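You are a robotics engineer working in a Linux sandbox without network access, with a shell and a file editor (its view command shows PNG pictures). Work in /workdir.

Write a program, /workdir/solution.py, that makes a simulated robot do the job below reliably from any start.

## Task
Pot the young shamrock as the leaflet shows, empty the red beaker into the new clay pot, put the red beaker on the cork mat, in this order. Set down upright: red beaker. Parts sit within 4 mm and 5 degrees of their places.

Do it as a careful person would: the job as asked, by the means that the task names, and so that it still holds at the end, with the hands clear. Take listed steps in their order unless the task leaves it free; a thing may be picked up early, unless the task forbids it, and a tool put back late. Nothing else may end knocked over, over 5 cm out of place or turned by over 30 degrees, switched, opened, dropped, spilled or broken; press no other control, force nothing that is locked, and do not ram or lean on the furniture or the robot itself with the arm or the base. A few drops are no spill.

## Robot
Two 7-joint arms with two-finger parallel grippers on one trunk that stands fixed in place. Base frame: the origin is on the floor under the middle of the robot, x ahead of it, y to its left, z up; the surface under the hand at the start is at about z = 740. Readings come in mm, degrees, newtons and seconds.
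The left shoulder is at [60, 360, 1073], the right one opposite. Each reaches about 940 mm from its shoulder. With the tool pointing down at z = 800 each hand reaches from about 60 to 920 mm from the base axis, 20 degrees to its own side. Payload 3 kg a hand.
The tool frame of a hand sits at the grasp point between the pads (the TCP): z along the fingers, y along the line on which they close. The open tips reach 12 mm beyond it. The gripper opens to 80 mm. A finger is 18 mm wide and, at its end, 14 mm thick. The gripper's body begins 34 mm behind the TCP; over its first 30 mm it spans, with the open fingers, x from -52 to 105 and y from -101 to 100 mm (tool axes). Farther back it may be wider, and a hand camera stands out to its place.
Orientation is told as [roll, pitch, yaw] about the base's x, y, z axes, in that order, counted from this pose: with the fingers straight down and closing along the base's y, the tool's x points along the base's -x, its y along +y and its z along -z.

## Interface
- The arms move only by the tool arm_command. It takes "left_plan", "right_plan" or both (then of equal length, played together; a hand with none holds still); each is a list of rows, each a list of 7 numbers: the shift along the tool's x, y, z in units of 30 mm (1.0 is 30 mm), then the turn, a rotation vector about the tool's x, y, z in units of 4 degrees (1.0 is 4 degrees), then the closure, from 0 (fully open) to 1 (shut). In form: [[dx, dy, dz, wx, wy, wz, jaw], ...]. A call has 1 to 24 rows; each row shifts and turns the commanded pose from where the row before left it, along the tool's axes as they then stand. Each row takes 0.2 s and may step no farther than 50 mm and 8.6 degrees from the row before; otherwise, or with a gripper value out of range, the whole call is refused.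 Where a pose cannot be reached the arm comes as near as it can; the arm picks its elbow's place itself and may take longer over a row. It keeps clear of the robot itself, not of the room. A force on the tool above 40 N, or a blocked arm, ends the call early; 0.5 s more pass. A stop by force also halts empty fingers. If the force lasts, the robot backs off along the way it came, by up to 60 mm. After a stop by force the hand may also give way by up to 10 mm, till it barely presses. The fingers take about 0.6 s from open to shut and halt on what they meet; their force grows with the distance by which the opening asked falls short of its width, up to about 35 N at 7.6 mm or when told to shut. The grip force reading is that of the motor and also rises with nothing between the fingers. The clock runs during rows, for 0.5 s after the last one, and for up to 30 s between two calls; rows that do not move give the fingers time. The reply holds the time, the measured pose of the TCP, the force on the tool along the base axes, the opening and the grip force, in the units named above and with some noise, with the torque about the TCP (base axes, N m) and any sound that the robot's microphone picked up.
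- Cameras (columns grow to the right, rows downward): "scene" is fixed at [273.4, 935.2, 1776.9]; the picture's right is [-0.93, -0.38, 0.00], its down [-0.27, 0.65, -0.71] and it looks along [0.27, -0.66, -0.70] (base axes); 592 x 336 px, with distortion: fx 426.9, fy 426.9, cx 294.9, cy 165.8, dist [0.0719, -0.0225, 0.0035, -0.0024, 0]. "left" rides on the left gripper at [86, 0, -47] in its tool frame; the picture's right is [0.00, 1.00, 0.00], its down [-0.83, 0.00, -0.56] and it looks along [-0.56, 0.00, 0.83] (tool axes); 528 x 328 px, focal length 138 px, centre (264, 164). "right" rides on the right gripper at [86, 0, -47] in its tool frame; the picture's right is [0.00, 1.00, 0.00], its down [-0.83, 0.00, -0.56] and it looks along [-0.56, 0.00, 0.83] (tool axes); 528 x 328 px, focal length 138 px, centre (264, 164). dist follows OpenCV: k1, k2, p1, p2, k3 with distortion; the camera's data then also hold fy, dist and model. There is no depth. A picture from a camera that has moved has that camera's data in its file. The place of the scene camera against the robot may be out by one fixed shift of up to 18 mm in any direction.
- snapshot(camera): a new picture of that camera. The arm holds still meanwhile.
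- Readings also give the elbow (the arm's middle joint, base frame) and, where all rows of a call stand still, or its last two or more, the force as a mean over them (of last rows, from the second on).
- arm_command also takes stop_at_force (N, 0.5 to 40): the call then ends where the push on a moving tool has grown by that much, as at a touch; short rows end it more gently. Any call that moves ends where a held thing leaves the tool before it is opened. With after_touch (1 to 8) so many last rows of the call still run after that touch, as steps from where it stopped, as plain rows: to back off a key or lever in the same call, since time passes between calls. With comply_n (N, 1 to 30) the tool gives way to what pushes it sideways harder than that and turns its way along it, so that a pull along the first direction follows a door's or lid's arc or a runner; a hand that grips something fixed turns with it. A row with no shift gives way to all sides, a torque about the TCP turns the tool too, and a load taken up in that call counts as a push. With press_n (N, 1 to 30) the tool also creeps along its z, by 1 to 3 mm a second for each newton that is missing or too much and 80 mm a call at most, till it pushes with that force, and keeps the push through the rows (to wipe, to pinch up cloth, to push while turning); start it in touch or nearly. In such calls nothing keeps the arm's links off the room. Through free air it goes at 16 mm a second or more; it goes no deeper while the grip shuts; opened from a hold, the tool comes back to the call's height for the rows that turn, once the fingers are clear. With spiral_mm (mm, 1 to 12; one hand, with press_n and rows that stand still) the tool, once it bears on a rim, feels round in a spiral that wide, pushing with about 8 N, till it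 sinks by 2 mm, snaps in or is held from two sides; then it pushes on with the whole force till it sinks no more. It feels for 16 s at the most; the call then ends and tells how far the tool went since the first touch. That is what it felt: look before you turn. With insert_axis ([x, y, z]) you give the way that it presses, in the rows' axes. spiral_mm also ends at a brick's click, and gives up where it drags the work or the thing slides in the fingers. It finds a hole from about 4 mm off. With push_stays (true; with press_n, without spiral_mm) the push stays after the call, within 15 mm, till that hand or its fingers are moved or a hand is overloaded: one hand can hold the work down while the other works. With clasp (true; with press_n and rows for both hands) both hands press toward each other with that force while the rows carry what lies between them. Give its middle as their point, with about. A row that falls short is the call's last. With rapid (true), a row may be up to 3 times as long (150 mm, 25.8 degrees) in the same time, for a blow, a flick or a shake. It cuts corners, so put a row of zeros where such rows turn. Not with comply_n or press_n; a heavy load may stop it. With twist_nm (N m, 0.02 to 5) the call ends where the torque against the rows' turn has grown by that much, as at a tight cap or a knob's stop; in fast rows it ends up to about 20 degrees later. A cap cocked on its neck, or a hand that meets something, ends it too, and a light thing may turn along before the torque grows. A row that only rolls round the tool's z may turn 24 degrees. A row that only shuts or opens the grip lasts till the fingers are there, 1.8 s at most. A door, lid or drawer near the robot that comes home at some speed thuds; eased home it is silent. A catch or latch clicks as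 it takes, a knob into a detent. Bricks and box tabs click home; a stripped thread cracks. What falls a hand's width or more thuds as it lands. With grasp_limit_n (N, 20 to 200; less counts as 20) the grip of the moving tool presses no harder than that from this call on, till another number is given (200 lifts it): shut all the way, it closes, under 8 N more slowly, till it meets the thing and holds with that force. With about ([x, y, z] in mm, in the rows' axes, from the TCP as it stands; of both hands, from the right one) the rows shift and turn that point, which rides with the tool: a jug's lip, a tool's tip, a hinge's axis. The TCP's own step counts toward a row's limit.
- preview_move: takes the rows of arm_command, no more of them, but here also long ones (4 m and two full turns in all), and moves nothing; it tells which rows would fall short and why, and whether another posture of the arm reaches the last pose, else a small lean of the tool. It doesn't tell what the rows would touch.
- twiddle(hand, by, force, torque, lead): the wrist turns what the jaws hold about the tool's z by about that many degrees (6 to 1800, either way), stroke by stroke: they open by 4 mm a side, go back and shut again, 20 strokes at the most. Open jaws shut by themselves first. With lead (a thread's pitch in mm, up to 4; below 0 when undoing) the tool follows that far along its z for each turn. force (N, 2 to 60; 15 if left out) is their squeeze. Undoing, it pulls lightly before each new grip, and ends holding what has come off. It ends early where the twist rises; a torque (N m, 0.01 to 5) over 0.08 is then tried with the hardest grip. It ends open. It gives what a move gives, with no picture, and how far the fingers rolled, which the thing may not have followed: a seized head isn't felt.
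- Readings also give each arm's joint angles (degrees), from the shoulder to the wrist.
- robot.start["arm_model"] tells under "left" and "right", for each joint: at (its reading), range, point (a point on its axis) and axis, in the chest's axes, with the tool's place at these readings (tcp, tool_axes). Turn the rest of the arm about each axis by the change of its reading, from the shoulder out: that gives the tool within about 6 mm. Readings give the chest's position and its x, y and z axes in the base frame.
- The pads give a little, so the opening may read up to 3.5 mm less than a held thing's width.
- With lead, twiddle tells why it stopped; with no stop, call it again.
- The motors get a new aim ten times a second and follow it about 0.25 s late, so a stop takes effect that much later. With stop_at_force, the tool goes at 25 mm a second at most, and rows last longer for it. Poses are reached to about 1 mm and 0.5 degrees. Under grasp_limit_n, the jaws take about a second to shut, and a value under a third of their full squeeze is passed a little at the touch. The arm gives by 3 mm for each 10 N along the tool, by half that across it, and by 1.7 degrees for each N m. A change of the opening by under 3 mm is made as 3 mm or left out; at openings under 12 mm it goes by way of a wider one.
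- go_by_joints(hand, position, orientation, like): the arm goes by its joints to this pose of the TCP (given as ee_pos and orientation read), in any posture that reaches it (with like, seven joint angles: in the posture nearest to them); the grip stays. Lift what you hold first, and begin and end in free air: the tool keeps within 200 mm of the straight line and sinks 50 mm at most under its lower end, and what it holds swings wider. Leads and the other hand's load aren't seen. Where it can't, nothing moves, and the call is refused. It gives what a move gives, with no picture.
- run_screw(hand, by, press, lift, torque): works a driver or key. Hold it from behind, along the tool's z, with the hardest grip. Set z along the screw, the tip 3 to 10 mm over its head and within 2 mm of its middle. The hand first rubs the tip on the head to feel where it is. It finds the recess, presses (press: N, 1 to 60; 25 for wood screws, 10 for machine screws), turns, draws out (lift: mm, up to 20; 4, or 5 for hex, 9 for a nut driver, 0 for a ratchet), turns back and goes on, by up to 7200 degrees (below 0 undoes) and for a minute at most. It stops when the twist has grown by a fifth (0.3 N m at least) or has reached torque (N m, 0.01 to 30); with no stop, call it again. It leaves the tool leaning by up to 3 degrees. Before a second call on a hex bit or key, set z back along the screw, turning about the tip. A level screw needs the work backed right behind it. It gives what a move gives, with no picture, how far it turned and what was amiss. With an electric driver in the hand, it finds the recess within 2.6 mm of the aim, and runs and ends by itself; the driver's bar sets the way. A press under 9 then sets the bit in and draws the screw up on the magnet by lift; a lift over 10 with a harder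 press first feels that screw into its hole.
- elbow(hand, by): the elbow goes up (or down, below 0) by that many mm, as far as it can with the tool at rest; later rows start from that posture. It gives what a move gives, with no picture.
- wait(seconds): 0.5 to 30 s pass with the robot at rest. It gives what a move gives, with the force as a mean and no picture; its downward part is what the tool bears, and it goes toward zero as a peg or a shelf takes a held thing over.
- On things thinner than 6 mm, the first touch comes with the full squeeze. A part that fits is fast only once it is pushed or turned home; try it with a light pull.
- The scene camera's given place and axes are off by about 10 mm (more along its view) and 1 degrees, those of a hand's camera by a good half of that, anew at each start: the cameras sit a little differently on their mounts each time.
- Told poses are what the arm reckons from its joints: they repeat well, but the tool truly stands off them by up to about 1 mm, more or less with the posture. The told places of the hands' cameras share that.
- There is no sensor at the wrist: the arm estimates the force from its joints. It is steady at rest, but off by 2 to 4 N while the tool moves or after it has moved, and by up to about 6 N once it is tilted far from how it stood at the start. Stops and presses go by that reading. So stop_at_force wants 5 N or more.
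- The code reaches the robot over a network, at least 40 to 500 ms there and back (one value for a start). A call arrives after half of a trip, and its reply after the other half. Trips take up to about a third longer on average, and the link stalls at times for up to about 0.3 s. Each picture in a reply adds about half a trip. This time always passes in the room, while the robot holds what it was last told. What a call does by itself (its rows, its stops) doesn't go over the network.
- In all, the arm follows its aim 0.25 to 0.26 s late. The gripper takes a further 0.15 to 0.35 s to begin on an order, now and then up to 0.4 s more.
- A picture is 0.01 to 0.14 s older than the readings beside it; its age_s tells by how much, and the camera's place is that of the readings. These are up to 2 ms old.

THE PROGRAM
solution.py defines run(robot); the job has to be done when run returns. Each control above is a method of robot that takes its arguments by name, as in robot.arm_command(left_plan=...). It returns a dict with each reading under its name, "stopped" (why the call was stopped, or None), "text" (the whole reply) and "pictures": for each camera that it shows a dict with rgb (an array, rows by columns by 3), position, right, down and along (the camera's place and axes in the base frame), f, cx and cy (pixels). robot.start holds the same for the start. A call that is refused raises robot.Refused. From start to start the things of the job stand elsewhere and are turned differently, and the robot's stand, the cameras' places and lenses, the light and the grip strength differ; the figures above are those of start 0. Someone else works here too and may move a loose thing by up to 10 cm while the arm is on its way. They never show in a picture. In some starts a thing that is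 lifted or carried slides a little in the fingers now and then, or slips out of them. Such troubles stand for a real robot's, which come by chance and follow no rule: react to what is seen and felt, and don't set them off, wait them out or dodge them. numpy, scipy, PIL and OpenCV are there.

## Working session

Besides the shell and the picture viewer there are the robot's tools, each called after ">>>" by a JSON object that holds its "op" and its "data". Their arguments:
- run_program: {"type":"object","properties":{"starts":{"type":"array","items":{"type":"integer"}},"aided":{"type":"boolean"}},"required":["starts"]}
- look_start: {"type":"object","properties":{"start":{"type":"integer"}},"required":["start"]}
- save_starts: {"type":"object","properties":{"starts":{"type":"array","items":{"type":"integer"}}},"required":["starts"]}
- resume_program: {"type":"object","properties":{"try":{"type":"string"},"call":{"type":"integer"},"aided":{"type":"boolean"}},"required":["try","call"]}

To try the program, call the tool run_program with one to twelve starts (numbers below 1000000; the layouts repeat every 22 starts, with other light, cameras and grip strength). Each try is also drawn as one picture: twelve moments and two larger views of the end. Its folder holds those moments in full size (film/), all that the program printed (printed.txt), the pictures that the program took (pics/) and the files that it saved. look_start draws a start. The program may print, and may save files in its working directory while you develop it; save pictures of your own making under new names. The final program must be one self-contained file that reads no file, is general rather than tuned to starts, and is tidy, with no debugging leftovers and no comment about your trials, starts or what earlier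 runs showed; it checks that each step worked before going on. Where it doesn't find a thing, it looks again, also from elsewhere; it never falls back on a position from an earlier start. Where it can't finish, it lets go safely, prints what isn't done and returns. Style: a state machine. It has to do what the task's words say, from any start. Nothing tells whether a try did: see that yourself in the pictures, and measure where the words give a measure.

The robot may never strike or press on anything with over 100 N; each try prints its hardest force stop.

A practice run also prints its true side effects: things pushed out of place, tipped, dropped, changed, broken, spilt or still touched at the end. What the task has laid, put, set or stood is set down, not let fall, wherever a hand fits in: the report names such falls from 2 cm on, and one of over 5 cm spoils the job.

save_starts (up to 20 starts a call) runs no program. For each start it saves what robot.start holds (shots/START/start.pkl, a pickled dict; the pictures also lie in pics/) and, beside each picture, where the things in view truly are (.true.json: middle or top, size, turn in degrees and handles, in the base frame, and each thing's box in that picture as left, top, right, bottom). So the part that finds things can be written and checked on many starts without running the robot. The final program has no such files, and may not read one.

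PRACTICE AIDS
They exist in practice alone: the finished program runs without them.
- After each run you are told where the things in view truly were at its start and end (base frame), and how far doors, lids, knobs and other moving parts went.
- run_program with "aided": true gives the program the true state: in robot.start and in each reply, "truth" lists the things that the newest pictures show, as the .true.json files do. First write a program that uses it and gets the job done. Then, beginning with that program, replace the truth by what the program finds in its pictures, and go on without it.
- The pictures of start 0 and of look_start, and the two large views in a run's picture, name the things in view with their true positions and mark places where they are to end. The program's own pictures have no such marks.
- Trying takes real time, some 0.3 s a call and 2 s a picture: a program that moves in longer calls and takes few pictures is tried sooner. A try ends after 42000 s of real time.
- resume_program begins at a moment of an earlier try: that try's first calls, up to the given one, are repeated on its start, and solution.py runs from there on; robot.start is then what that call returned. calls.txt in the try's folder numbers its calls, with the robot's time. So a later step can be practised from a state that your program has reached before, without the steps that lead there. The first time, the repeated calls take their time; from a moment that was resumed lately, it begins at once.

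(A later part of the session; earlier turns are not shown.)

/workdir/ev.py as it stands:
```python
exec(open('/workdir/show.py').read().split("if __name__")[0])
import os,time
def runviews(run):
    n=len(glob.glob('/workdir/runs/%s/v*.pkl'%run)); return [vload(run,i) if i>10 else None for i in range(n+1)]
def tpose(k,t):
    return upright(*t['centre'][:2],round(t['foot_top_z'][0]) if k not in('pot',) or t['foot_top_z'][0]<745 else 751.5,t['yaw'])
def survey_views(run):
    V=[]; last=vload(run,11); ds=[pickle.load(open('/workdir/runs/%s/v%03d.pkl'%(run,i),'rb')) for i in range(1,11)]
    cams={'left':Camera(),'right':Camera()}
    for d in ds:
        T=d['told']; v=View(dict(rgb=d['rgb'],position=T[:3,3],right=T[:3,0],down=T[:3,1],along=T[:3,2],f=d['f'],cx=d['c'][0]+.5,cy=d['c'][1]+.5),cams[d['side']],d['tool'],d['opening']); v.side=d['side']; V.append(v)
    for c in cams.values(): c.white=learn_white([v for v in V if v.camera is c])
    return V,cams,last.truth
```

>>> {"op": "run_program", "data": {"starts": [1028,1029,1030,1031,1032,1033,1034,1035,1036,1037,1038,1039]}}

```text
start 1028: the program ran to its end; ended at 846 s after 367 calls; force stops 0; side effects: none; picture: runs/139_start1028/film.png
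truly, at the start (base frame, mm): wooden pot stand middle [788.0, -122.0, 750.0], turned -96.0 degrees; yellow name label middle [641.0, -301.0, 769.0], turned -118.0 degrees; glazed saucer middle [627.0, 153.0, 753.0], turned 59.0 degrees; new clay pot middle [835.0, 89.0, 783.0], turned -17.0 degrees; drainage disc middle [599.0, 312.0, 746.0], turned -96.0 degrees; coir disc middle [852.0, 261.0, 747.0], turned -57.0 degrees; young shamrock middle [611.0, -178.0, 763.0], turned -173.0 degrees; red beaker middle [862.0, -295.0, 810.0], turned -178.0 degrees; cork mat top [736.0, -461.0, 745.0], turned -151.0 degrees; second young leaf tuft middle [615.0, -205.0, 834.0], turned to 0.0 degrees (shut -45.0, open 60.0); third young leaf tuft middle [637.0, -182.0, 838.0], turned to 0.0 degrees (shut -45.0, open 60.0); first young leaf tuft middle [584.0, -189.0, 830.0], turned to 0.0 degrees (shut -45.0, open 60.0); fourth young leaf tuft middle [625.0, -155.0, 836.0], turned to 0.0 degrees (shut -45.0, open 60.0); fifth young leaf tuft middle [593.0, -157.0, 834.0], turned to 0.0 degrees (shut -45.0, open 60.0); little label block middle [641.0, -301.0, 750.0], turned -118.0 degrees; cork mat middle [736.0, -461.0, 743.0], turned -151.0 degrees
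truly, at the end (base frame, mm): wooden pot stand middle [788.0, -122.0, 750.0], turned -96.0 degrees; yellow name label middle [701.0, -111.0, 769.0], turned -97.0 degrees; glazed saucer middle [805.0, -124.0, 759.0], turned 38.0 degrees; new clay pot middle [804.0, -123.0, 795.0], turned -25.0 degrees; young shamrock middle [804.0, -123.0, 807.0], turned 134.0 degrees; red beaker middle [735.0, -463.0, 816.0], turned 97.0 degrees; cork mat top [737.0, -459.0, 745.0], turned -151.0 degrees
truly, parts that move: second young leaf tuft turns from -45 (shut) to 60 (open) degrees: 0 at the start, -17.5 to 0 on the way, -0.6 at the end; third young leaf tuft turns from -45 (shut) to 60 (open) degrees: 0 at the start, 0 to 0.1 on the way, 0.1 at the end; first young leaf tuft turns from -45 (shut) to 60 (open) degrees: 0 at the start, -6.5 to 0 on the way, -0.6 at the end; fourth young leaf tuft turns from -45 (shut) to 60 (open) degrees: 0 at the start, -0.7 to 0 on the way, -0.5 at the end; fifth young leaf tuft turns from -45 (shut) to 60 (open) degrees: 0 at the start, -30.1 to 0 on the way, 0 at the end

start 1029: the program ran to its end; ended at 543 s after 279 calls; force stops 0; side effects: none; picture: runs/139_start1029/film.png
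truly, at the start (base frame, mm): wooden pot stand middle [769.0, -23.0, 750.0], turned -91.0 degrees; yellow name label middle [627.0, -185.0, 769.0], turned -111.0 degrees; glazed saucer middle [648.0, 228.0, 753.0], turned -1.0 degrees; new clay pot middle [867.0, 312.0, 783.0], turned 82.0 degrees; drainage disc middle [642.0, 467.0, 746.0], turned -122.0 degrees; coir disc middle [774.0, 154.0, 747.0], turned -65.0 degrees; young shamrock middle [823.0, -156.0, 763.0], turned -2.0 degrees; red beaker middle [572.0, -20.0, 810.0], turned -14.0 degrees; cork mat top [729.0, -318.0, 745.0], turned 124.0 degrees; third young leaf tuft middle [799.0, -148.0, 838.0], turned to 0.0 degrees (shut -45.0, open 60.0); fourth young leaf tuft middle [807.0, -177.0, 836.0], turned to 0.0 degrees (shut -45.0, open 60.0); second young leaf tuft middle [824.0, -128.0, 834.0], turned to 0.0 degrees (shut -45.0, open 60.0); fifth young leaf tuft middle [838.0, -179.0, 834.0], turned to 0.0 degrees (shut -45.0, open 60.0); first young leaf tuft middle [852.0, -149.0, 830.0], turned to 0.0 degrees (shut -45.0, open 60.0)
truly, at the end (base frame, mm): wooden pot stand middle [769.0, -23.0, 750.0], turned -91.0 degrees; yellow name label middle [681.0, -21.0, 769.0], turned -91.0 degrees; glazed saucer middle [785.0, -23.0, 759.0], turned -34.0 degrees; new clay pot middle [784.0, -23.0, 795.0], turned 65.0 degrees; coir disc middle [783.0, -23.0, 777.0], turned -67.0 degrees; young shamrock middle [784.0, -22.0, 807.0], turned 0.0 degrees; red beaker middle [729.0, -315.0, 816.0], turned -26.0 degrees; cork mat top [729.0, -318.0, 745.0], turned 124.0 degrees
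truly, parts that move: third young leaf tuft turns from -45 (shut) to 60 (open) degrees: 0 at the start, -0.1 to 0.1 on the way, -0.1 at the end; fourth young leaf tuft turns from -45 (shut) to 60 (open) degrees: 0 at the start, -11 to 0 on the way, -0.7 at the end; second young leaf tuft turns from -45 (shut) to 60 (open) degrees: 0 at the start, -21.9 to 0 on the way, -0.6 at the end; fifth young leaf tuft turns from -45 (shut) to 60 (open) degrees: 0 at the start, 0 to 0 on the way, -0 at the end; first young leaf tuft turns from -45 (shut) to 60 (open) degrees: 0 at the start, 0 to 0 on the way, -0 at the end

start 1030: the program ran to its end; ended at 578 s after 306 calls; force stops 0; side effects: none; picture: runs/139_start1030/film.png
truly, at the start (base frame, mm): wooden pot stand middle [814.0, -247.0, 750.0], turned -133.0 degrees; yellow name label middle [640.0, -245.0, 769.0], turned -90.0 degrees; glazed saucer middle [633.0, 99.0, 753.0], turned -139.0 degrees; new clay pot middle [841.0, 67.0, 783.0], turned 111.0 degrees; drainage disc middle [771.0, 415.0, 746.0], turned -7.0 degrees; coir disc middle [633.0, 260.0, 747.0], turned 78.0 degrees; young shamrock middle [563.0, -259.0, 763.0], turned -8.0 degrees; red beaker middle [588.0, -88.0, 810.0], turned -42.0 degrees; cork mat top [605.0, -371.0, 745.0], turned -87.0 degrees; fifth young leaf tuft middle [576.0, -284.0, 834.0], turned to 0.0 degrees (shut -45.0, open 60.0); fourth young leaf tuft middle [545.0, -278.0, 836.0], turned to 0.0 degrees (shut -45.0, open 60.0); third young leaf tuft middle [540.0, -249.0, 838.0], turned to 0.0 degrees (shut -45.0, open 60.0); first young leaf tuft middle [592.0, -255.0, 830.0], turned to 0.0 degrees (shut -45.0, open 60.0); second young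 leaf tuft middle [566.0, -232.0, 834.0], turned to 0.0 degrees (shut -45.0, open 60.0); cork mat middle [605.0, -371.0, 743.0], turned -87.0 degrees; little label block middle [640.0, -245.0, 750.0], turned -90.0 degrees
truly, at the end (base frame, mm): wooden pot stand middle [814.0, -247.0, 750.0], turned -133.0 degrees; yellow name label middle [750.0, -187.0, 769.0], turned -133.0 degrees; glazed saucer middle [825.0, -258.0, 759.0], turned 180.0 degrees; new clay pot middle [825.0, -257.0, 795.0], turned 81.0 degrees; drainage disc middle [825.0, -258.0, 765.0], turned -84.0 degrees; young shamrock middle [825.0, -259.0, 807.0], turned -123.0 degrees; red beaker middle [606.0, -371.0, 816.0], turned -68.0 degrees; cork mat top [605.0, -371.0, 745.0], turned -87.0 degrees; cork mat middle [605.0, -371.0, 743.0], turned -87.0 degrees
truly, parts that move: fifth young leaf tuft turns from -45 (shut) to 60 (open) degrees: 0 at the start, -28.4 to 0 on the way, -0.4 at the end; fourth young leaf tuft turns from -45 (shut) to 60 (open) degrees: 0 at the start, 0 to 0 on the way, 0 at the end; third young leaf tuft turns from -45 (shut) to 60 (open) degrees: 0 at the start, 0 to 0 on the way, 0 at the end; first young leaf tuft turns from -45 (shut) to 60 (open) degrees: 0 at the start, -6.7 to 0 on the way, -0.6 at the end; second young leaf tuft turns from -45 (shut) to 60 (open) degrees: 0 at the start, -18 to 0 on the way, -0.6 at the end

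start 1031: the program ran to its end; ended at 810 s after 386 calls; force stops 0; side effects: none; picture: runs/139_start1031/film.png
truly, at the start (base frame, mm): wooden pot stand middle [766.0, 30.0, 750.0], turned -2.0 degrees; yellow name label middle [616.0, -68.0, 769.0], turned -73.0 degrees; glazed saucer middle [581.0, 285.0, 753.0], turned -114.0 degrees; new clay pot middle [802.0, 271.0, 783.0], turned -66.0 degrees; drainage disc middle [566.0, 469.0, 746.0], turned 144.0 degrees; coir disc middle [919.0, 421.0, 747.0], turned 4.0 degrees; young shamrock middle [877.0, -241.0, 763.0], turned 70.0 degrees; red beaker middle [754.0, -204.0, 810.0], turned -40.0 degrees; cork mat top [777.0, -384.0, 745.0], turned -10.0 degrees; little label block middle [616.0, -68.0, 750.0], turned -73.0 degrees; second young leaf tuft middle [851.0, -232.0, 834.0], turned to 0.0 degrees (shut -45.0, open 60.0)
truly, at the end (base frame, mm): wooden pot stand middle [766.0, 30.0, 750.0], turned -2.0 degrees; yellow name label middle [763.0, -57.0, 769.0], turned -2.0 degrees; glazed saucer middle [767.0, 45.0, 759.0], turned -146.0 degrees; new clay pot middle [768.0, 45.0, 795.0], turned -83.0 degrees; young shamrock middle [768.0, 45.0, 807.0], turned 104.0 degrees; red beaker middle [779.0, -384.0, 816.0], turned -36.0 degrees; cork mat top [777.0, -384.0, 745.0], turned -10.0 degrees
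truly, parts that move: second young leaf tuft turns from -45 (shut) to 60 (open) degrees: 0 at the start, -21.1 to 0 on the way, -0.6 at the end; first young leaf tuft turns from -45 (shut) to 60 (open) degrees: 0 at the start, 0 to 0 on the way, 0 at the end; third young leaf tuft turns from -45 (shut) to 60 (open) degrees: 0 at the start, -0.2 to 0 on the way, 0 at the end; fifth young leaf tuft turns from -45 (shut) to 60 (open) degrees: 0 at the start, 0 to 0 on the way, -0 at the end; fourth young leaf tuft turns from -45 (shut) to 60 (open) degrees: 0 at the start, -11.8 to 0 on the way, -0.6 at the end

start 1032: the program ran to its end; ended at 689 s after 379 calls; force stops 0; side effects: none; picture: runs/139_start1032/film.png
truly, at the start (base frame, mm): wooden pot stand middle [770.0, 21.0, 750.0], turned 105.0 degrees; yellow name label middle [630.0, -148.0, 769.0], turned -67.0 degrees; glazed saucer middle [631.0, 238.0, 753.0], turned 103.0 degrees; new clay pot middle [842.0, 262.0, 783.0], turned -101.0 degrees; drainage disc middle [567.0, 405.0, 746.0], turned 18.0 degrees; coir disc middle [696.0, 391.0, 747.0], turned -16.0 degrees; young shamrock middle [827.0, -150.0, 763.0], turned 113.0 degrees; red beaker middle [718.0, -236.0, 810.0], turned 0.0 degrees; cork mat top [608.0, -316.0, 745.0], turned -79.0 degrees; second young leaf tuft middle [801.0, -162.0, 834.0], turned to 0.0 degrees (shut -45.0, open 60.0); third young leaf tuft middle [829.0, -176.0, 838.0], turned to 0.0 degrees (shut -45.0, open 60.0); first young leaf tuft middle [808.0, -127.0, 830.0], turned to 0.0 degrees (shut -45.0, open 60.0); fourth young leaf tuft middle [853.0, -157.0, 836.0], turned to 0.0 degrees (shut -45.0, open 60.0); fifth young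 leaf tuft middle [841.0, -128.0, 834.0], turned to 0.0 degrees (shut -45.0, open 60.0); little label block middle [630.0, -148.0, 750.0], turned -67.0 degrees; cork mat middle [608.0, -316.0, 743.0], turned -79.0 degrees
truly, at the end (base frame, mm): wooden pot stand middle [731.0, 44.0, 750.0], turned 131.0 degrees; yellow name label middle [797.0, 101.0, 769.0], turned 132.0 degrees; glazed saucer middle [719.0, 34.0, 759.0], turned 86.0 degrees; new clay pot middle [720.0, 33.0, 795.0], turned -120.0 degrees; young shamrock middle [719.0, 33.0, 807.0], turned 155.0 degrees; red beaker middle [609.0, -316.0, 816.0], turned -44.0 degrees; cork mat top [608.0, -316.0, 745.0], turned -79.0 degrees; cork mat middle [608.0, -316.0, 743.0], turned -79.0 degrees
truly, parts that move: second young leaf tuft turns from -45 (shut) to 60 (open) degrees: 0 at the start, -19.4 to 0 on the way, -0.5 at the end; third young leaf tuft turns from -45 (shut) to 60 (open) degrees: 0 at the start, 0 to 0 on the way, -0 at the end; first young leaf tuft turns from -45 (shut) to 60 (open) degrees: 0 at the start, -5.5 to 0 on the way, -0.6 at the end; fourth young leaf tuft turns from -45 (shut) to 60 (open) degrees: 0 at the start, 0 to 0 on the way, -0 at the end; fifth young leaf tuft turns from -45 (shut) to 60 (open) degrees: 0 at the start, -33.9 to 0 on the way, -0.5 at the end

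start 1033: the program ran to its end; ended at 706 s after 342 calls; force stops 0; side effects: none; picture: runs/139_start1033/film.png
truly, at the start (base frame, mm): wooden pot stand middle [764.0, -71.0, 750.0], turned -89.0 degrees; yellow name label middle [631.0, -218.0, 769.0], turned -63.0 degrees; glazed saucer middle [657.0, 156.0, 753.0], turned -86.0 degrees; new clay pot middle [839.0, 196.0, 783.0], turned -105.0 degrees; drainage disc middle [592.0, 296.0, 746.0], turned 154.0 degrees; coir disc middle [905.0, 375.0, 747.0], turned -97.0 degrees; young shamrock middle [779.0, -325.0, 763.0], turned -88.0 degrees; red beaker middle [744.0, -236.0, 810.0], turned -176.0 degrees; cork mat top [597.0, -356.0, 745.0], turned 6.0 degrees; fourth young leaf tuft middle [757.0, -310.0, 836.0], turned to 0.0 degrees (shut -45.0, open 60.0); fifth young leaf tuft middle [757.0, -341.0, 834.0], turned to 0.0 degrees (shut -45.0, open 60.0); third young leaf tuft middle [786.0, -300.0, 838.0], turned to 0.0 degrees (shut -45.0, open 60.0); little label block middle [631.0, -218.0, 750.0], turned -63.0 degrees; first young leaf tuft middle [788.0, -353.0, 830.0], turned to 0.0 degrees (shut -45.0, open 60.0); second young leaf tuft middle [807.0, -323.0, 834.0], turned to 0.0 degrees (shut -45.0, open 60.0); cork mat middle [597.0, -356.0, 743.0], turned 6.0 degrees
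truly, at the end (base frame, mm): wooden pot stand middle [764.0, -71.0, 750.0], turned -89.0 degrees; yellow name label middle [676.0, -72.0, 769.0], turned -89.0 degrees; glazed saucer middle [778.0, -70.0, 759.0], turned -115.0 degrees; new clay pot middle [779.0, -70.0, 795.0], turned -122.0 degrees; young shamrock middle [781.0, -75.0, 807.0], turned -86.0 degrees; red beaker middle [599.0, -357.0, 816.0], turned 5.0 degrees; cork mat top [597.0, -356.0, 745.0], turned 6.0 degrees; cork mat middle [597.0, -356.0, 743.0], turned 6.0 degrees
truly, parts that move: fourth young leaf tuft turns from -45 (shut) to 60 (open) degrees: 0 at the start, -0.7 to 0 on the way, -0.6 at the end; fifth young leaf tuft turns from -45 (shut) to 60 (open) degrees: 0 at the start, -28.1 to 0 on the way, -0.4 at the end; third young leaf tuft turns from -45 (shut) to 60 (open) degrees: 0 at the start, -3 to 0.7 on the way, 0.7 at the end; first young leaf tuft turns from -45 (shut) to 60 (open) degrees: 0 at the start, -0.8 to 0 on the way, -0.2 at the end; second young leaf tuft turns from -45 (shut) to 60 (open) degrees: 0 at the start, -17.8 to 0 on the way, -0.5 at the end

start 1034: the program ran to its end; ended at 688 s after 356 calls; force stops 0; side effects: none; picture: runs/139_start1034/film.png
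truly, at the start (base frame, mm): wooden pot stand middle [799.0, -62.0, 750.0], turned -110.0 degrees; yellow name label middle [611.0, -185.0, 769.0], turned -66.0 degrees; glazed saucer middle [638.0, 170.0, 753.0], turned -9.0 degrees; new clay pot middle [815.0, 155.0, 783.0], turned -90.0 degrees; drainage disc middle [842.0, 308.0, 746.0], turned -101.0 degrees; coir disc middle [613.0, 445.0, 747.0], turned 102.0 degrees; young shamrock middle [736.0, -260.0, 763.0], turned -36.0 degrees; red beaker middle [878.0, -312.0, 810.0], turned -62.0 degrees; cork mat top [658.0, -388.0, 745.0], turned 8.0 degrees; fourth young leaf tuft middle [711.0, -268.0, 836.0], turned to 0.0 degrees (shut -45.0, open 60.0); third young leaf tuft middle [720.0, -239.0, 838.0], turned to 0.0 degrees (shut -45.0, open 60.0); fifth young leaf tuft middle [735.0, -287.0, 834.0], turned to 0.0 degrees (shut -45.0, open 60.0); second young leaf tuft middle [752.0, -237.0, 834.0], turned to 0.0 degrees (shut -45.0, open 60.0); first young leaf tuft middle [764.0, -270.0, 830.0], turned to 0.0 degrees (shut -45.0, open 60.0); little label block middle [611.0, -185.0, 750.0], turned -66.0 degrees; cork mat middle [658.0, -388.0, 743.0], turned 8.0 degrees
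truly, at the end (base frame, mm): wooden pot stand middle [798.0, -62.0, 750.0], turned -123.0 degrees; yellow name label middle [725.0, -13.0, 769.0], turned -123.0 degrees; glazed saucer middle [811.0, -70.0, 759.0], turned -24.0 degrees; new clay pot middle [812.0, -71.0, 795.0], turned -91.0 degrees; young shamrock middle [811.0, -70.0, 807.0], turned -3.0 degrees; red beaker middle [659.0, -387.0, 816.0], turned 158.0 degrees; cork mat top [658.0, -388.0, 745.0], turned 8.0 degrees
truly, parts that move: fourth young leaf tuft turns from -45 (shut) to 60 (open) degrees: 0 at the start, -11.3 to 0 on the way, -0.6 at the end; third young leaf tuft turns from -45 (shut) to 60 (open) degrees: 0 at the start, 0 to 0 on the way, 0 at the end; fifth young leaf tuft turns from -45 (shut) to 60 (open) degrees: 0 at the start, 0 to 0 on the way, 0 at the end; second young leaf tuft turns from -45 (shut) to 60 (open) degrees: 0 at the start, -21.7 to 0 on the way, -0.4 at the end; first young leaf tuft turns from -45 (shut) to 60 (open) degrees: 0 at the start, 0 to 0 on the way, -0 at the end

start 1035: the program ran to its end; ended at 812 s after 413 calls; force stops 0; side effects: none; picture: runs/139_start1035/film.png
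truly, at the start (base frame, mm): wooden pot stand middle [815.0, -55.0, 750.0], turned -97.0 degrees; yellow name label middle [632.0, -222.0, 769.0], turned -104.0 degrees; glazed saucer middle [592.0, 110.0, 753.0], turned 177.0 degrees; new clay pot middle [826.0, 201.0, 783.0], turned -81.0 degrees; drainage disc middle [592.0, 293.0, 746.0], turned -47.0 degrees; coir disc middle [780.0, 340.0, 747.0], turned 86.0 degrees; young shamrock middle [804.0, -223.0, 763.0], turned 8.0 degrees; red beaker middle [842.0, -348.0, 810.0], turned -130.0 degrees; cork mat top [652.0, -360.0, 745.0], turned 30.0 degrees; little label block middle [632.0, -222.0, 750.0], turned -104.0 degrees; third young leaf tuft middle [779.0, -219.0, 838.0], turned to 0.0 degrees (shut -45.0, open 60.0); fourth young leaf tuft middle [792.0, -246.0, 836.0], turned to 0.0 degrees (shut -45.0, open 60.0)
truly, at the end (base frame, mm): wooden pot stand middle [789.0, -69.0, 750.0], turned -97.0 degrees; yellow name label middle [702.0, -58.0, 769.0], turned -97.0 degrees; glazed saucer middle [805.0, -70.0, 759.0], turned 156.0 degrees; new clay pot middle [804.0, -70.0, 795.0], turned -92.0 degrees; young shamrock middle [804.0, -72.0, 807.0], turned 24.0 degrees; red beaker middle [653.0, -360.0, 816.0], turned 104.0 degrees; cork mat top [652.0, -360.0, 745.0], turned 30.0 degrees
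truly, parts that move: third young leaf tuft turns from -45 (shut) to 60 (open) degrees: 0 at the start, 0 to 1.3 on the way, 0.7 at the end; fourth young leaf tuft turns from -45 (shut) to 60 (open) degrees: 0 at the start, -11.9 to 0 on the way, -0.6 at the end; second young leaf tuft turns from -45 (shut) to 60 (open) degrees: 0 at the start, -21.1 to 0 on the way, -0.6 at the end; first young leaf tuft turns from -45 (shut) to 60 (open) degrees: 0 at the start, 0 to 0 on the way, 0 at the end; fifth young leaf tuft turns from -45 (shut) to 60 (open) degrees: 0 at the start, 0 to 0 on the way, 0 at the end

start 1036: the program ran to its end; ended at 670 s after 349 calls; force stops 0; side effects: none; picture: runs/139_start1036/film.png
truly, at the start (base frame, mm): wooden pot stand middle [787.0, 32.0, 750.0], turned 7.0 degrees; yellow name label middle [623.0, -75.0, 769.0], turned -109.0 degrees; glazed saucer middle [629.0, 288.0, 753.0], turned 36.0 degrees; new clay pot middle [856.0, 389.0, 783.0], turned 113.0 degrees; drainage disc middle [569.0, 468.0, 746.0], turned 135.0 degrees; coir disc middle [691.0, 504.0, 747.0], turned -70.0 degrees; young shamrock middle [805.0, -151.0, 763.0], turned 12.0 degrees; red beaker middle [783.0, -391.0, 810.0], turned 35.0 degrees; cork mat top [647.0, -246.0, 745.0], turned -43.0 degrees; third young leaf tuft middle [780.0, -149.0, 838.0], turned to 0.0 degrees (shut -45.0, open 60.0); fourth young leaf tuft middle [794.0, -176.0, 836.0], turned to 0.0 degrees (shut -45.0, open 60.0); cork mat middle [647.0, -246.0, 743.0], turned -43.0 degrees; second young leaf tuft middle [799.0, -124.0, 834.0], turned to 0.0 degrees (shut -45.0, open 60.0); fifth young leaf tuft middle [825.0, -170.0, 834.0],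 turned to 0.0 degrees (shut -45.0, open 60.0); first young leaf tuft middle [831.0, -137.0, 830.0], turned to 0.0 degrees (shut -45.0, open 60.0); little label block middle [623.0, -75.0, 750.0], turned -109.0 degrees
truly, at the end (base frame, mm): wooden pot stand middle [787.0, 32.0, 750.0], turned 7.0 degrees; yellow name label middle [797.0, -55.0, 769.0], turned 7.0 degrees; glazed saucer middle [785.0, 49.0, 759.0], turned 44.0 degrees; new clay pot middle [786.0, 48.0, 795.0], turned 106.0 degrees; coir disc middle [785.0, 50.0, 777.0], turned -102.0 degrees; young shamrock middle [786.0, 49.0, 807.0], turned 23.0 degrees; red beaker middle [650.0, -244.0, 816.0], turned 70.0 degrees; cork mat top [647.0, -246.0, 745.0], turned -43.0 degrees
truly, parts that move: third young leaf tuft turns from -45 (shut) to 60 (open) degrees: 0 at the start, -0.1 to 0 on the way, -0 at the end; fourth young leaf tuft turns from -45 (shut) to 60 (open) degrees: 0 at the start, -11.8 to 0 on the way, -0.6 at the end; second young leaf tuft turns from -45 (shut) to 60 (open) degrees: 0 at the start, -21.4 to 0 on the way, -0.5 at the end; fifth young leaf tuft turns from -45 (shut) to 60 (open) degrees: 0 at the start, 0 to 0 on the way, 0 at the end; first young leaf tuft turns from -45 (shut) to 60 (open) degrees: 0 at the start, 0 to 0 on the way, 0 at the end

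start 1037: the program ran to its end; ended at 755 s after 350 calls; force stops 0; side effects: none; picture: runs/139_start1037/film.png
truly, at the start (base frame, mm): wooden pot stand middle [741.0, 20.0, 750.0], turned -89.0 degrees; yellow name label middle [632.0, -127.0, 769.0], turned -100.0 degrees; glazed saucer middle [639.0, 271.0, 753.0], turned -81.0 degrees; new clay pot middle [852.0, 247.0, 783.0], turned -76.0 degrees; drainage disc middle [782.0, 441.0, 746.0], turned -102.0 degrees; coir disc middle [615.0, 434.0, 747.0], turned 7.0 degrees; young shamrock middle [670.0, -422.0, 763.0], turned 180.0 degrees; red beaker middle [753.0, -165.0, 810.0], turned 157.0 degrees; cork mat top [625.0, -265.0, 745.0], turned -118.0 degrees; fifth young leaf tuft middle [655.0, -400.0, 834.0], turned to 0.0 degrees (shut -45.0, open 60.0); fourth young leaf tuft middle [686.0, -401.0, 836.0], turned to 0.0 degrees (shut -45.0, open 60.0); first young leaf tuft middle [642.0, -430.0, 830.0], turned to 0.0 degrees (shut -45.0, open 60.0); third young leaf tuft middle [695.0, -429.0, 838.0], turned to 0.0 degrees (shut -45.0, open 60.0); second young leaf tuft middle [670.0, -450.0, 834.0], turned to 0.0 degrees (shut -45.0, open 60.0); cork mat middle [625.0, -265.0, 743.0], turned -118.0 degrees; little label block middle [632.0, -127.0, 750.0], turned -100.0 degrees
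truly, at the end (base frame, mm): wooden pot stand middle [741.0, 20.0, 750.0], turned -89.0 degrees; yellow name label middle [654.0, 19.0, 769.0], turned -89.0 degrees; glazed saucer middle [759.0, 22.0, 759.0], turned -124.0 degrees; new clay pot middle [758.0, 20.0, 795.0], turned -71.0 degrees; young shamrock middle [757.0, 20.0, 807.0], turned 117.0 degrees; red beaker middle [627.0, -266.0, 816.0], turned -29.0 degrees; cork mat top [625.0, -265.0, 745.0], turned -118.0 degrees
truly, parts that move: fifth young leaf tuft turns from -45 (shut) to 60 (open) degrees: 0 at the start, -28.7 to 0.7 on the way, -0.5 at the end; fourth young leaf tuft turns from -45 (shut) to 60 (open) degrees: 0 at the start, -14.8 to 0 on the way, -0.3 at the end; first young leaf tuft turns from -45 (shut) to 60 (open) degrees: 0 at the start, -4.6 to 0 on the way, -0.6 at the end; third young leaf tuft turns from -45 (shut) to 60 (open) degrees: 0 at the start, -0.1 to 1.1 on the way, 0.3 at the end; second young leaf tuft turns from -45 (shut) to 60 (open) degrees: 0 at the start, -21.5 to 0 on the way, -0.6 at the end

start 1038: the program ran to its end; ended at 1143 s after 697 calls; force stops 0; side effects: none; picture: runs/139_start1038/film.png
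truly, at the start (base frame, mm): wooden pot stand middle [677.0, 42.0, 750.0], turned -63.0 degrees; yellow name label middle [623.0, -138.0, 769.0], turned -99.0 degrees; glazed saucer middle [651.0, 270.0, 753.0], turned -168.0 degrees; new clay pot middle [854.0, 396.0, 783.0], turned 87.0 degrees; drainage disc middle [583.0, 439.0, 746.0], turned -116.0 degrees; coir disc middle [717.0, 411.0, 747.0], turned 50.0 degrees; young shamrock middle [745.0, -314.0, 763.0], turned 125.0 degrees; red beaker middle [787.0, -162.0, 810.0], turned 85.0 degrees; cork mat top [589.0, -290.0, 745.0], turned -87.0 degrees; first young leaf tuft middle [722.0, -296.0, 830.0], turned to 0.0 degrees (shut -45.0, open 60.0); second young leaf tuft middle [723.0, -330.0, 834.0], turned to 0.0 degrees (shut -45.0, open 60.0); fifth young leaf tuft middle [754.0, -288.0, 834.0], turned to 0.0 degrees (shut -45.0, open 60.0); third young leaf tuft middle [754.0, -338.0, 838.0], turned to 0.0 degrees (shut -45.0, open 60.0); little label block middle [623.0, -138.0, 750.0], turned -99.0 degrees; fourth young leaf tuft middle [772.0, -314.0, 836.0], turned to 0.0 degrees (shut -45.0, open 60.0); cork mat middle [589.0, -290.0, 743.0], turned -87.0 degrees
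truly, at the end (base frame, mm): wooden pot stand middle [676.0, 44.0, 750.0], turned -64.0 degrees; yellow name label middle [598.0, 5.0, 769.0], turned -63.0 degrees; glazed saucer middle [690.0, 51.0, 759.0], turned 158.0 degrees; new clay pot middle [690.0, 52.0, 795.0], turned 52.0 degrees; young shamrock middle [688.0, 53.0, 807.0], turned 156.0 degrees; red beaker middle [589.0, -291.0, 816.0], turned -17.0 degrees; cork mat top [589.0, -290.0, 745.0], turned -87.0 degrees
truly, parts that move: first young leaf tuft turns from -45 (shut) to 60 (open) degrees: 0 at the start, -2 to 0.4 on the way, -0.4 at the end; second young leaf tuft turns from -45 (shut) to 60 (open) degrees: 0 at the start, -19 to 0 on the way, -0.4 at the end; fifth young leaf tuft turns from -45 (shut) to 60 (open) degrees: 0 at the start, -36 to 0 on the way, -0.4 at the end; third young leaf tuft turns from -45 (shut) to 60 (open) degrees: 0 at the start, 0 to 0.1 on the way, 0 at the end; fourth young leaf tuft turns from -45 (shut) to 60 (open) degrees: 0 at the start, -0.7 to 0.1 on the way, -0.7 at the end

start 1039: the program ran to its end; ended at 745 s after 380 calls; force stops 0; side effects: none; picture: runs/139_start1039/film.png
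truly, at the start (base frame, mm): wooden pot stand middle [825.0, -74.0, 750.0], turned -103.0 degrees; yellow name label middle [618.0, -177.0, 769.0], turned -101.0 degrees; glazed saucer middle [604.0, 239.0, 753.0], turned -179.0 degrees; new clay pot middle [765.0, 288.0, 783.0], turned 89.0 degrees; drainage disc middle [590.0, 386.0, 746.0], turned -158.0 degrees; coir disc middle [742.0, 449.0, 747.0], turned -146.0 degrees; young shamrock middle [622.0, -1.0, 763.0], turned 142.0 degrees; red beaker middle [863.0, -316.0, 810.0], turned 91.0 degrees; cork mat top [653.0, -369.0, 745.0], turned -50.0 degrees; fifth young leaf tuft middle [624.0, 27.0, 834.0], turned to 0.0 degrees (shut -45.0, open 60.0); fourth young leaf tuft middle [648.0, 6.0, 836.0], turned to 0.0 degrees (shut -45.0, open 60.0); first young leaf tuft middle [595.0, 10.0, 830.0], turned to 0.0 degrees (shut -45.0, open 60.0); second young leaf tuft middle [605.0, -23.0, 834.0], turned to 0.0 degrees (shut -45.0, open 60.0); third young leaf tuft middle [637.0, -22.0, 838.0], turned to 0.0 degrees (shut -45.0, open 60.0); little label block middle [618.0, -177.0, 750.0], turned -101.0 degrees; cork mat middle [653.0, -369.0, 743.0], turned -50.0 degrees
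truly, at the end (base frame, mm): wooden pot stand middle [800.0, -89.0, 750.0], turned -103.0 degrees; yellow name label middle [714.0, -70.0, 769.0], turned -103.0 degrees; glazed saucer middle [814.0, -93.0, 759.0], turned 155.0 degrees; new clay pot middle [814.0, -93.0, 795.0], turned 59.0 degrees; young shamrock middle [817.0, -93.0, 807.0], turned 145.0 degrees; red beaker middle [655.0, -371.0, 816.0], turned 54.0 degrees; cork mat top [653.0, -369.0, 745.0], turned -50.0 degrees
truly, parts that move: fifth young leaf tuft turns from -45 (shut) to 60 (open) degrees: 0 at the start, -28.7 to 0 on the way, -0.3 at the end; fourth young leaf tuft turns from -45 (shut) to 60 (open) degrees: 0 at the start, -0.7 to 0 on the way, -0.4 at the end; first young leaf tuft turns from -45 (shut) to 60 (open) degrees: 0 at the start, -7.8 to 0 on the way, -0.6 at the end; second young leaf tuft turns from -45 (shut) to 60 (open) degrees: 0 at the start, -18.1 to 0 on the way, -0.6 at the end; third young leaf tuft turns from -45 (shut) to 60 (open) degrees: 0 at the start, 0 to 0 on the way, 0 at the end
```

```bash
cd /workdir; for d in runs/139_start*; do echo "$d: $(cat $d/printed.txt | tr '\n' ';')"; done; cat /tmp/ev.py; python3 /tmp/ev.py <<'E'
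1028 788 -122 -96 701 -111 -97 805 -124 804 -123 804 -123 735 -463 737 -459
1029 769 -23 -91 681 -21 -91 785 -23 784 -23 784 -22 729 -315 729 -318 783 -23
1030 814 -247 -133 750 -187 -133 825 -258 825 -257 825 -259 606 -371 605 -371 825 -258
1031 766 30 -2 763 -57 -2 767 45 768 45 768 45 779 -384 777 -384
1032 731 44 131 797 101 132 719 34 720 33 719 33 609 -316 608 -316
1033 764 -71 -89 676 -72 -89 778 -70 779 -70 781 -75 599 -357 597 -356
1034 798 -62 -123 725 -13 -123 811 -70 812 -71 811 -70 659 -387 658 -388
1035 789 -69 -97 702 -58 -97 805 -70 804 -70 804 -72 653 -360 652 -360
1036 787 32 7 797 -55 7 785 49 786 48 786 49 650 -244 647 -246 785 50
1037 741 20 -89 654 19 -89 759 22 758 20 757 20 627 -266 625 -265
1038 676 44 -64 598 5 -63 690 51 690 52 688 53 589 -291 589 -290
1039 800 -89 -103 714 -70 -103 814 -93 814 -93 817 -93 655 -371 653 -369
E
cat /tmp/fin.py
```

```text
runs/139_start1028: 
runs/139_start1029: 
runs/139_start1030: 
runs/139_start1031: 
runs/139_start1032: 
runs/139_start1033: 
runs/139_start1034: 
runs/139_start1035: 
runs/139_start1036: 
runs/139_start1037: 
runs/139_start1038: 
runs/139_start1039: 
import sys,numpy as np
# per line: start sx sy yaw | label x y yaw | saucer | pot | plant | beaker | mat [| disc]
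for l in sys.stdin:
    v=[float(x) for x in l.replace('|',' ').split()]
    if not v: continue
    s=np.array(v[1:3]); a=np.radians(v[3]); y=np.array([-np.sin(a),np.cos(a)]); seat=s+16*y; P=np.reshape(v[7:],(-1,2))
    d=lambda p,q:'%.1f'%np.linalg.norm(np.subtract(p,q))
    print(int(v[0]),'label',d(v[4:6],s-87.5*y),'%+d'%(v[6]-v[3]),'saucer',d(P[0],seat),'pot',d(P[1],seat),'plant',d(P[2],seat),'(to pot',d(P[2],P[1])+')','beaker',d(P[3],P[4]),*['disc '+d(p,seat) for p in P[5:]])
1028 label 1.9 -1 saucer 1.1 pot 0.7 plant 0.7 (to pot 0.0) beaker 4.5
1029 label 0.7 +0 saucer 0.3 pot 1.0 plant 1.6 (to pot 1.0) beaker 3.0 disc 2.0
1030 label 0.3 +0 saucer 0.7 pot 1.2 plant 1.3 (to pot 2.0) beaker 1.0 disc 0.7
1031 label 0.4 +0 saucer 1.1 pot 1.7 plant 1.7 (to pot 0.0) beaker 2.0
1032 label 0.4 +1 saucer 0.5 pot 1.2 plant 0.5 (to pot 1.0) beaker 1.0
1033 label 0.7 +0 saucer 2.1 pot 1.2 plant 4.4 (to pot 5.4) beaker 2.2
1034 label 1.4 +0 saucer 0.8 pot 0.6 plant 0.8 (to pot 1.4) beaker 1.4
1035 label 0.4 +0 saucer 1.0 pot 1.3 plant 1.4 (to pot 2.0) beaker 1.0
1036 label 0.7 +0 saucer 1.1 pot 1.0 plant 1.5 (to pot 1.0) beaker 3.6 disc 2.1
1037 label 0.7 +0 saucer 2.6 pot 1.0 plant 0.3 (to pot 1.0) beaker 2.2
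1038 label 0.9 +1 saucer 0.4 pot 1.1 plant 3.1 (to pot 2.2) beaker 1.0
1039 label 1.0 +0 saucer 1.6 pot 1.6 plant 1.5 (to pot 3.0) beaker 2.8
import re,glob,sys,numpy as np
rows=[]
for d in sorted(glob.glob('/workdir/runs/*/log.txt')):
    r=d.split('/')[-2]
    if int(r[:3])<int(sys.argv[1]) or (len(sys.argv)>2 and int(r[:3])>int(sys.argv[2])): continue
    L=open(d).read(); m=re.search(r'END todo \[\].*',L)
    if not m or 'examine v11' not in L: continue
    v=np.array(re.findall(r'\((-?[\d.]+),(-?[\d.]+)\)',m.group(0)),float)
    if len(v)!=7: continue
    seen={}
    for k,a,b,c,e in re.findall(r'SEEN (\w+)[\w ]*? [\d.]+ seen \((-?[\d.]+),(-?[\d.]+)\) TRUEMISS \((-?[\d.]+),(-?[\d.]+)\)',L): seen[k]=np.array([a,b,c,e],float)
    rows.append((r,v,seen)); n=np.linalg.norm(v,axis=1)
    if n[:6].max()>3: print(r,np.round(n,1),{k[:4]:np.round(s,1).tolist() for i,(k,s) in enumerate(seen.items()) if n[i]>3})
V=np.array([r[1] for r in rows]); print(len(V),'rms',np.round(np.sqrt((V**2).sum(2).mean(0)),2),'max',np.round(np.linalg.norm(V,axis=2).max(0),1))
for i,k in enumerate(('saucer','pot','drainage','coir','shamrock','label')):
    S=np.array([r[2][k] for r in rows if k in r[2]]); E=np.array([r[1][i] for r in rows if k in r[2]])
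    f=lambda x:np.round(np.sqrt((x**2).sum(1).mean()),2)
    print(k,'seen',f(S[:,:2]),'true then',f(S[:,2:]),'seen-true',f(S[:,:2]-S[:,2:]),np.round((S[:,:2]-S[:,2:]).mean(0),2),'later move',f(E-S[:,2:]),np.round((E-S[:,2:]).mean(0),2))
R=np.linalg.norm(V[:,1:5]-V[:,0:4],axis=2); print('rel. to below: rms',np.round(np.sqrt((R**2).mean(0)),2),'n>4',(R>4).sum(0),np.round(R[R>3.5],1))
R=np.linalg.norm(V[:,2:5]-V[:,1:2],axis=2); print('rel. to pot: rms',np.round(np.sqrt((R**2).mean(0)),2),'n>4',(R>4).sum(0),np.round(R[R>3.5],1))
out=[]
for r,v,s in rows:
    L=open('/workdir/runs/%s/log.txt'%r).read(); yaw=float(re.findall(r'SEEN .*yaw (-?\d+)',L)[-1]); c,sn=np.cos(np.radians(yaw)),np.sin(np.radians(yaw)); Rm=np.array([[c,-sn],[sn,c]])
    m=re.findall(r'POURED TRUEMISS \((-?[\d.]+),(-?[\d.]+)\).*?TRUEMISS \((-?[\d.]+),(-?[\d.]+)\)',L)
    if int(r[:3])>=108: out.append(np.concatenate([Rm@(v[i]-s[k][2:]) for i,k in ((2,'drainage'),(3,'coir'),(4,'shamrock'))]+[Rm@v[i] for i in (1,2,3,4)])); print(r[-8:],np.round(out[-1][:6],1),re.findall(r'POUR .*? az (-?\d+)',L)[-2:])
out=np.array(out); print(np.round(np.median(out,0),2),np.round(out.mean(0),2),np.round(out.std(0),2),sep='\n')
```

```bash
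cd /workdir; for d in runs/13[2-8]_*; do [ -f $d/log.txt ] && grep -H "REL beak" $d/log.txt | cut -c6-120 | sed 's/log.txt//' ; done | tail -50
```

```text
133_start1013/:817.0 #394 REL beak g0 o53.4 t0 0.4 0.6 1.1 > 0.4 0.6 1.1
133_start327/:489.9 #249 REL beak g0 o53.2 t0 -0.9 0.5 0.1 > -0.9 0.5 0.1
133_start327/:725.9 #400 REL beak g0 o54.0 t0 0.0 0.0 0.1 > -0.3 -1.0 0.1
133_start327/:971.4 #501 REL beak g0 o53.2 t0 -0.3 -0.2 1.1 > 4.8 -2.6 1.1
133_start327/:1018.7 #536 REL beak g0 o52.8 t0 0.1 -1.1 1.1 > 10.6 1.3 1.1
133_start327/:1066.6 #571 REL beak g0 o52.8 t0 0.8 -0.2 1.1 > 0.8 -0.2 1.1
133_start334/:897.3 #428 REL beak g0 o52.8 t0 1.2 -0.5 1.1 > -4.0 2.8 1.1
133_start334/:947.5 #463 REL beak g0 o52.8 t0 1.1 -0.2 1.1 > 0.8 0.8 1.1
133_start334/:1098.2 #522 REL beak g0 o52.8 t1 -0.6 0.4 1.1 > -2.4 12.5 1.1
133_start334/:1148.4 #557 REL beak g0 o52.5 t0 -0.2 -0.6 1.1 > -0.2 -0.6 1.1
133_start337/:680.0 #307 REL beak g0 o53.2 t0 0.1 -0.2 1.1 > 0.9 -2.9 1.1
133_start337/:725.3 #342 REL beak g0 o53.8 t0 0.7 1.4 1.1 > 0.7 1.4 1.1
133_start338/:790.9 #343 REL beak g0 o52.7 t3 1.2 0.8 3.1 > 5.2 -0.0 1.1
133_start338/:848.3 #381 REL beak g0 o53.5 t0 1.2 0.2 1.1 > 6.0 3.9 1.1
133_start338/:897.4 #416 REL beak g0 o53.7 t0 0.4 0.8 1.1 > 0.4 0.8 1.1
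133_start344/:351.0 #154 REL beak g0 o54.0 t1 1.4 0.4 0.1 > 0.5 0.9 0.1
133_start344/:620.4 #275 REL beak g0 o54.4 t0 0.9 -0.5 0.1 > 0.9 -0.5 0.1
133_start344/:777.5 #336 REL beak g0 o54.0 t0 2.2 0.1 0.1 > 4.8 1.7 0.1
133_start344/:852.5 #377 REL beak g0 o54.4 t0 2.2 1.7 1.1 > 2.2 1.7 1.1
133_start350/:563.3 #248 REL beak g0 o53.3 t0 0.0 0.0 0.1 > 0.0 0.0 0.1
133_start350/:845.2 #350 REL beak g0 o52.6 t0 1.8 -0.1 -5.9 > 1.8 3.5 -12.9
133_start350/:904.5 #385 REL beak g0 o53.3 t0 -0.9 1.0 1.1 > 0.0 -0.1 1.1
134_start1004/:346.8 #160 REL beak g0 o53.5 t0 0.5 0.9 0.1 > 0.5 0.9 0.1
134_start1004/:682.6 #306 REL beak g0 o53.2 t0 0.6 -0.2 1.1 > 0.6 -0.2 1.1
134_start1013/:613.3 #311 REL beak g0 o53.4 t0 2.4 0.0 1.1 > 3.9 2.8 1.1
134_start327/:323.6 #172 REL beak g0 o53.2 t0 -1.0 -1.7 0.1 > -0.5 -0.9 0.1
134_start327/:452.6 #251 REL beak g0 o53.2 t1 -0.4 1.4 0.1 > 0.1 2.2 0.1
134_start327/:688.7 #351 REL beak g0 o53.2 t0 1.2 -0.7 0.1 > -3.7 2.1 0.1
134_start327/:750.8 #390 REL beak g0 o53.6 t0 0.7 -0.3 1.1 > 1.4 0.5 1.1
134_start338/:402.3 #195 REL beak g0 o53.5 t0 1.0 0.0 0.1 > 1.0 0.0 0.1
134_start350/:546.6 #251 REL beak g0 o53.3 t0 0.0 0.0 0.1 > 0.0 0.0 0.1
134_start350/:812.2 #352 REL beak g0 o53.3 t1 2.0 0.1 1.1 > 1.7 1.5 1.1
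134_start371/:317.5 #179 REL beak g0 o53.8 t0 1.4 0.4 0.1 > 1.4 0.4 0.1
134_start371/:402.5 #236 REL beak g0 o53.8 t0 0.5 0.9 0.1 > 0.5 0.9 0.1
134_start371/:633.9 #341 REL beak g0 o54.3 t0 0.0 0.0 0.1 > 0.9 0.5 0.1
134_start371/:690.1 #380 REL beak g0 o54.3 t0 1.7 -0.3 1.1 > 1.7 -0.3 1.1
134_start372/:359.1 #210 REL beak g0 o53.9 t1 0.0 0.0 1.1 > 1.9 1.2 0.1
134_start372/:580.5 #310 REL beak g0 o53.0 t1 2.1 0.4 2.1 > 3.1 -1.5 1.1
134_start372/:623.5 #345 REL beak g0 o53.9 t1 2.0 0.2 1.1 > 0.0 1.4 1.1
134_start373/:578.6 #283 REL beak g0 o54.5 t0 2.6 -0.3 1.1 > 1.6 -0.6 1.1
134_start374/:791.8 #359 REL beak g0 o53.7 t3 -0.3 -0.8 2.1 > 4.7 -0.7 1.1
134_start374/:852.3 #397 REL beak g0 o54.5 t0 0.9 0.0 1.1 > 0.9 0.0 1.1
134_start382/:599.9 #275 REL beak g0 o53.6 t1 0.6 -0.9 2.1 > 1.6 -0.9 1.1
134_start382/:744.8 #337 REL beak g0 o53.9 t0 0.7 0.9 1.1 > -7.2 4.2 1.1
134_start382/:792.2 #372 REL beak g0 o54.5 t0 1.4 -1.0 1.1 > 1.4 -1.0 1.1
134_start426/:438.5 #238 REL beak g0 o53.2 t2 1.9 1.2 1.1 > 3.2 1.6 0.1
134_start426/:583.1 #300 REL beak g0 o53.2 t0 -0.0 0.9 1.1 > -0.0 0.9 1.1
136_start1024/:564.8 #262 REL beak g0 o53.0 t0 -0.2 0.3 1.1 > -0.2 0.3 1.1
138_start1024/:532.9 #11 REL beak g0 o52.5 t1 0.9 -0.5 -0.9 > -0.5 -0.9 -5.9
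138_start1024/:703.8 #75 REL beak g0 o52.9 t0 1.4 -0.9 1.1 > -2.5 2.3 1.1
```

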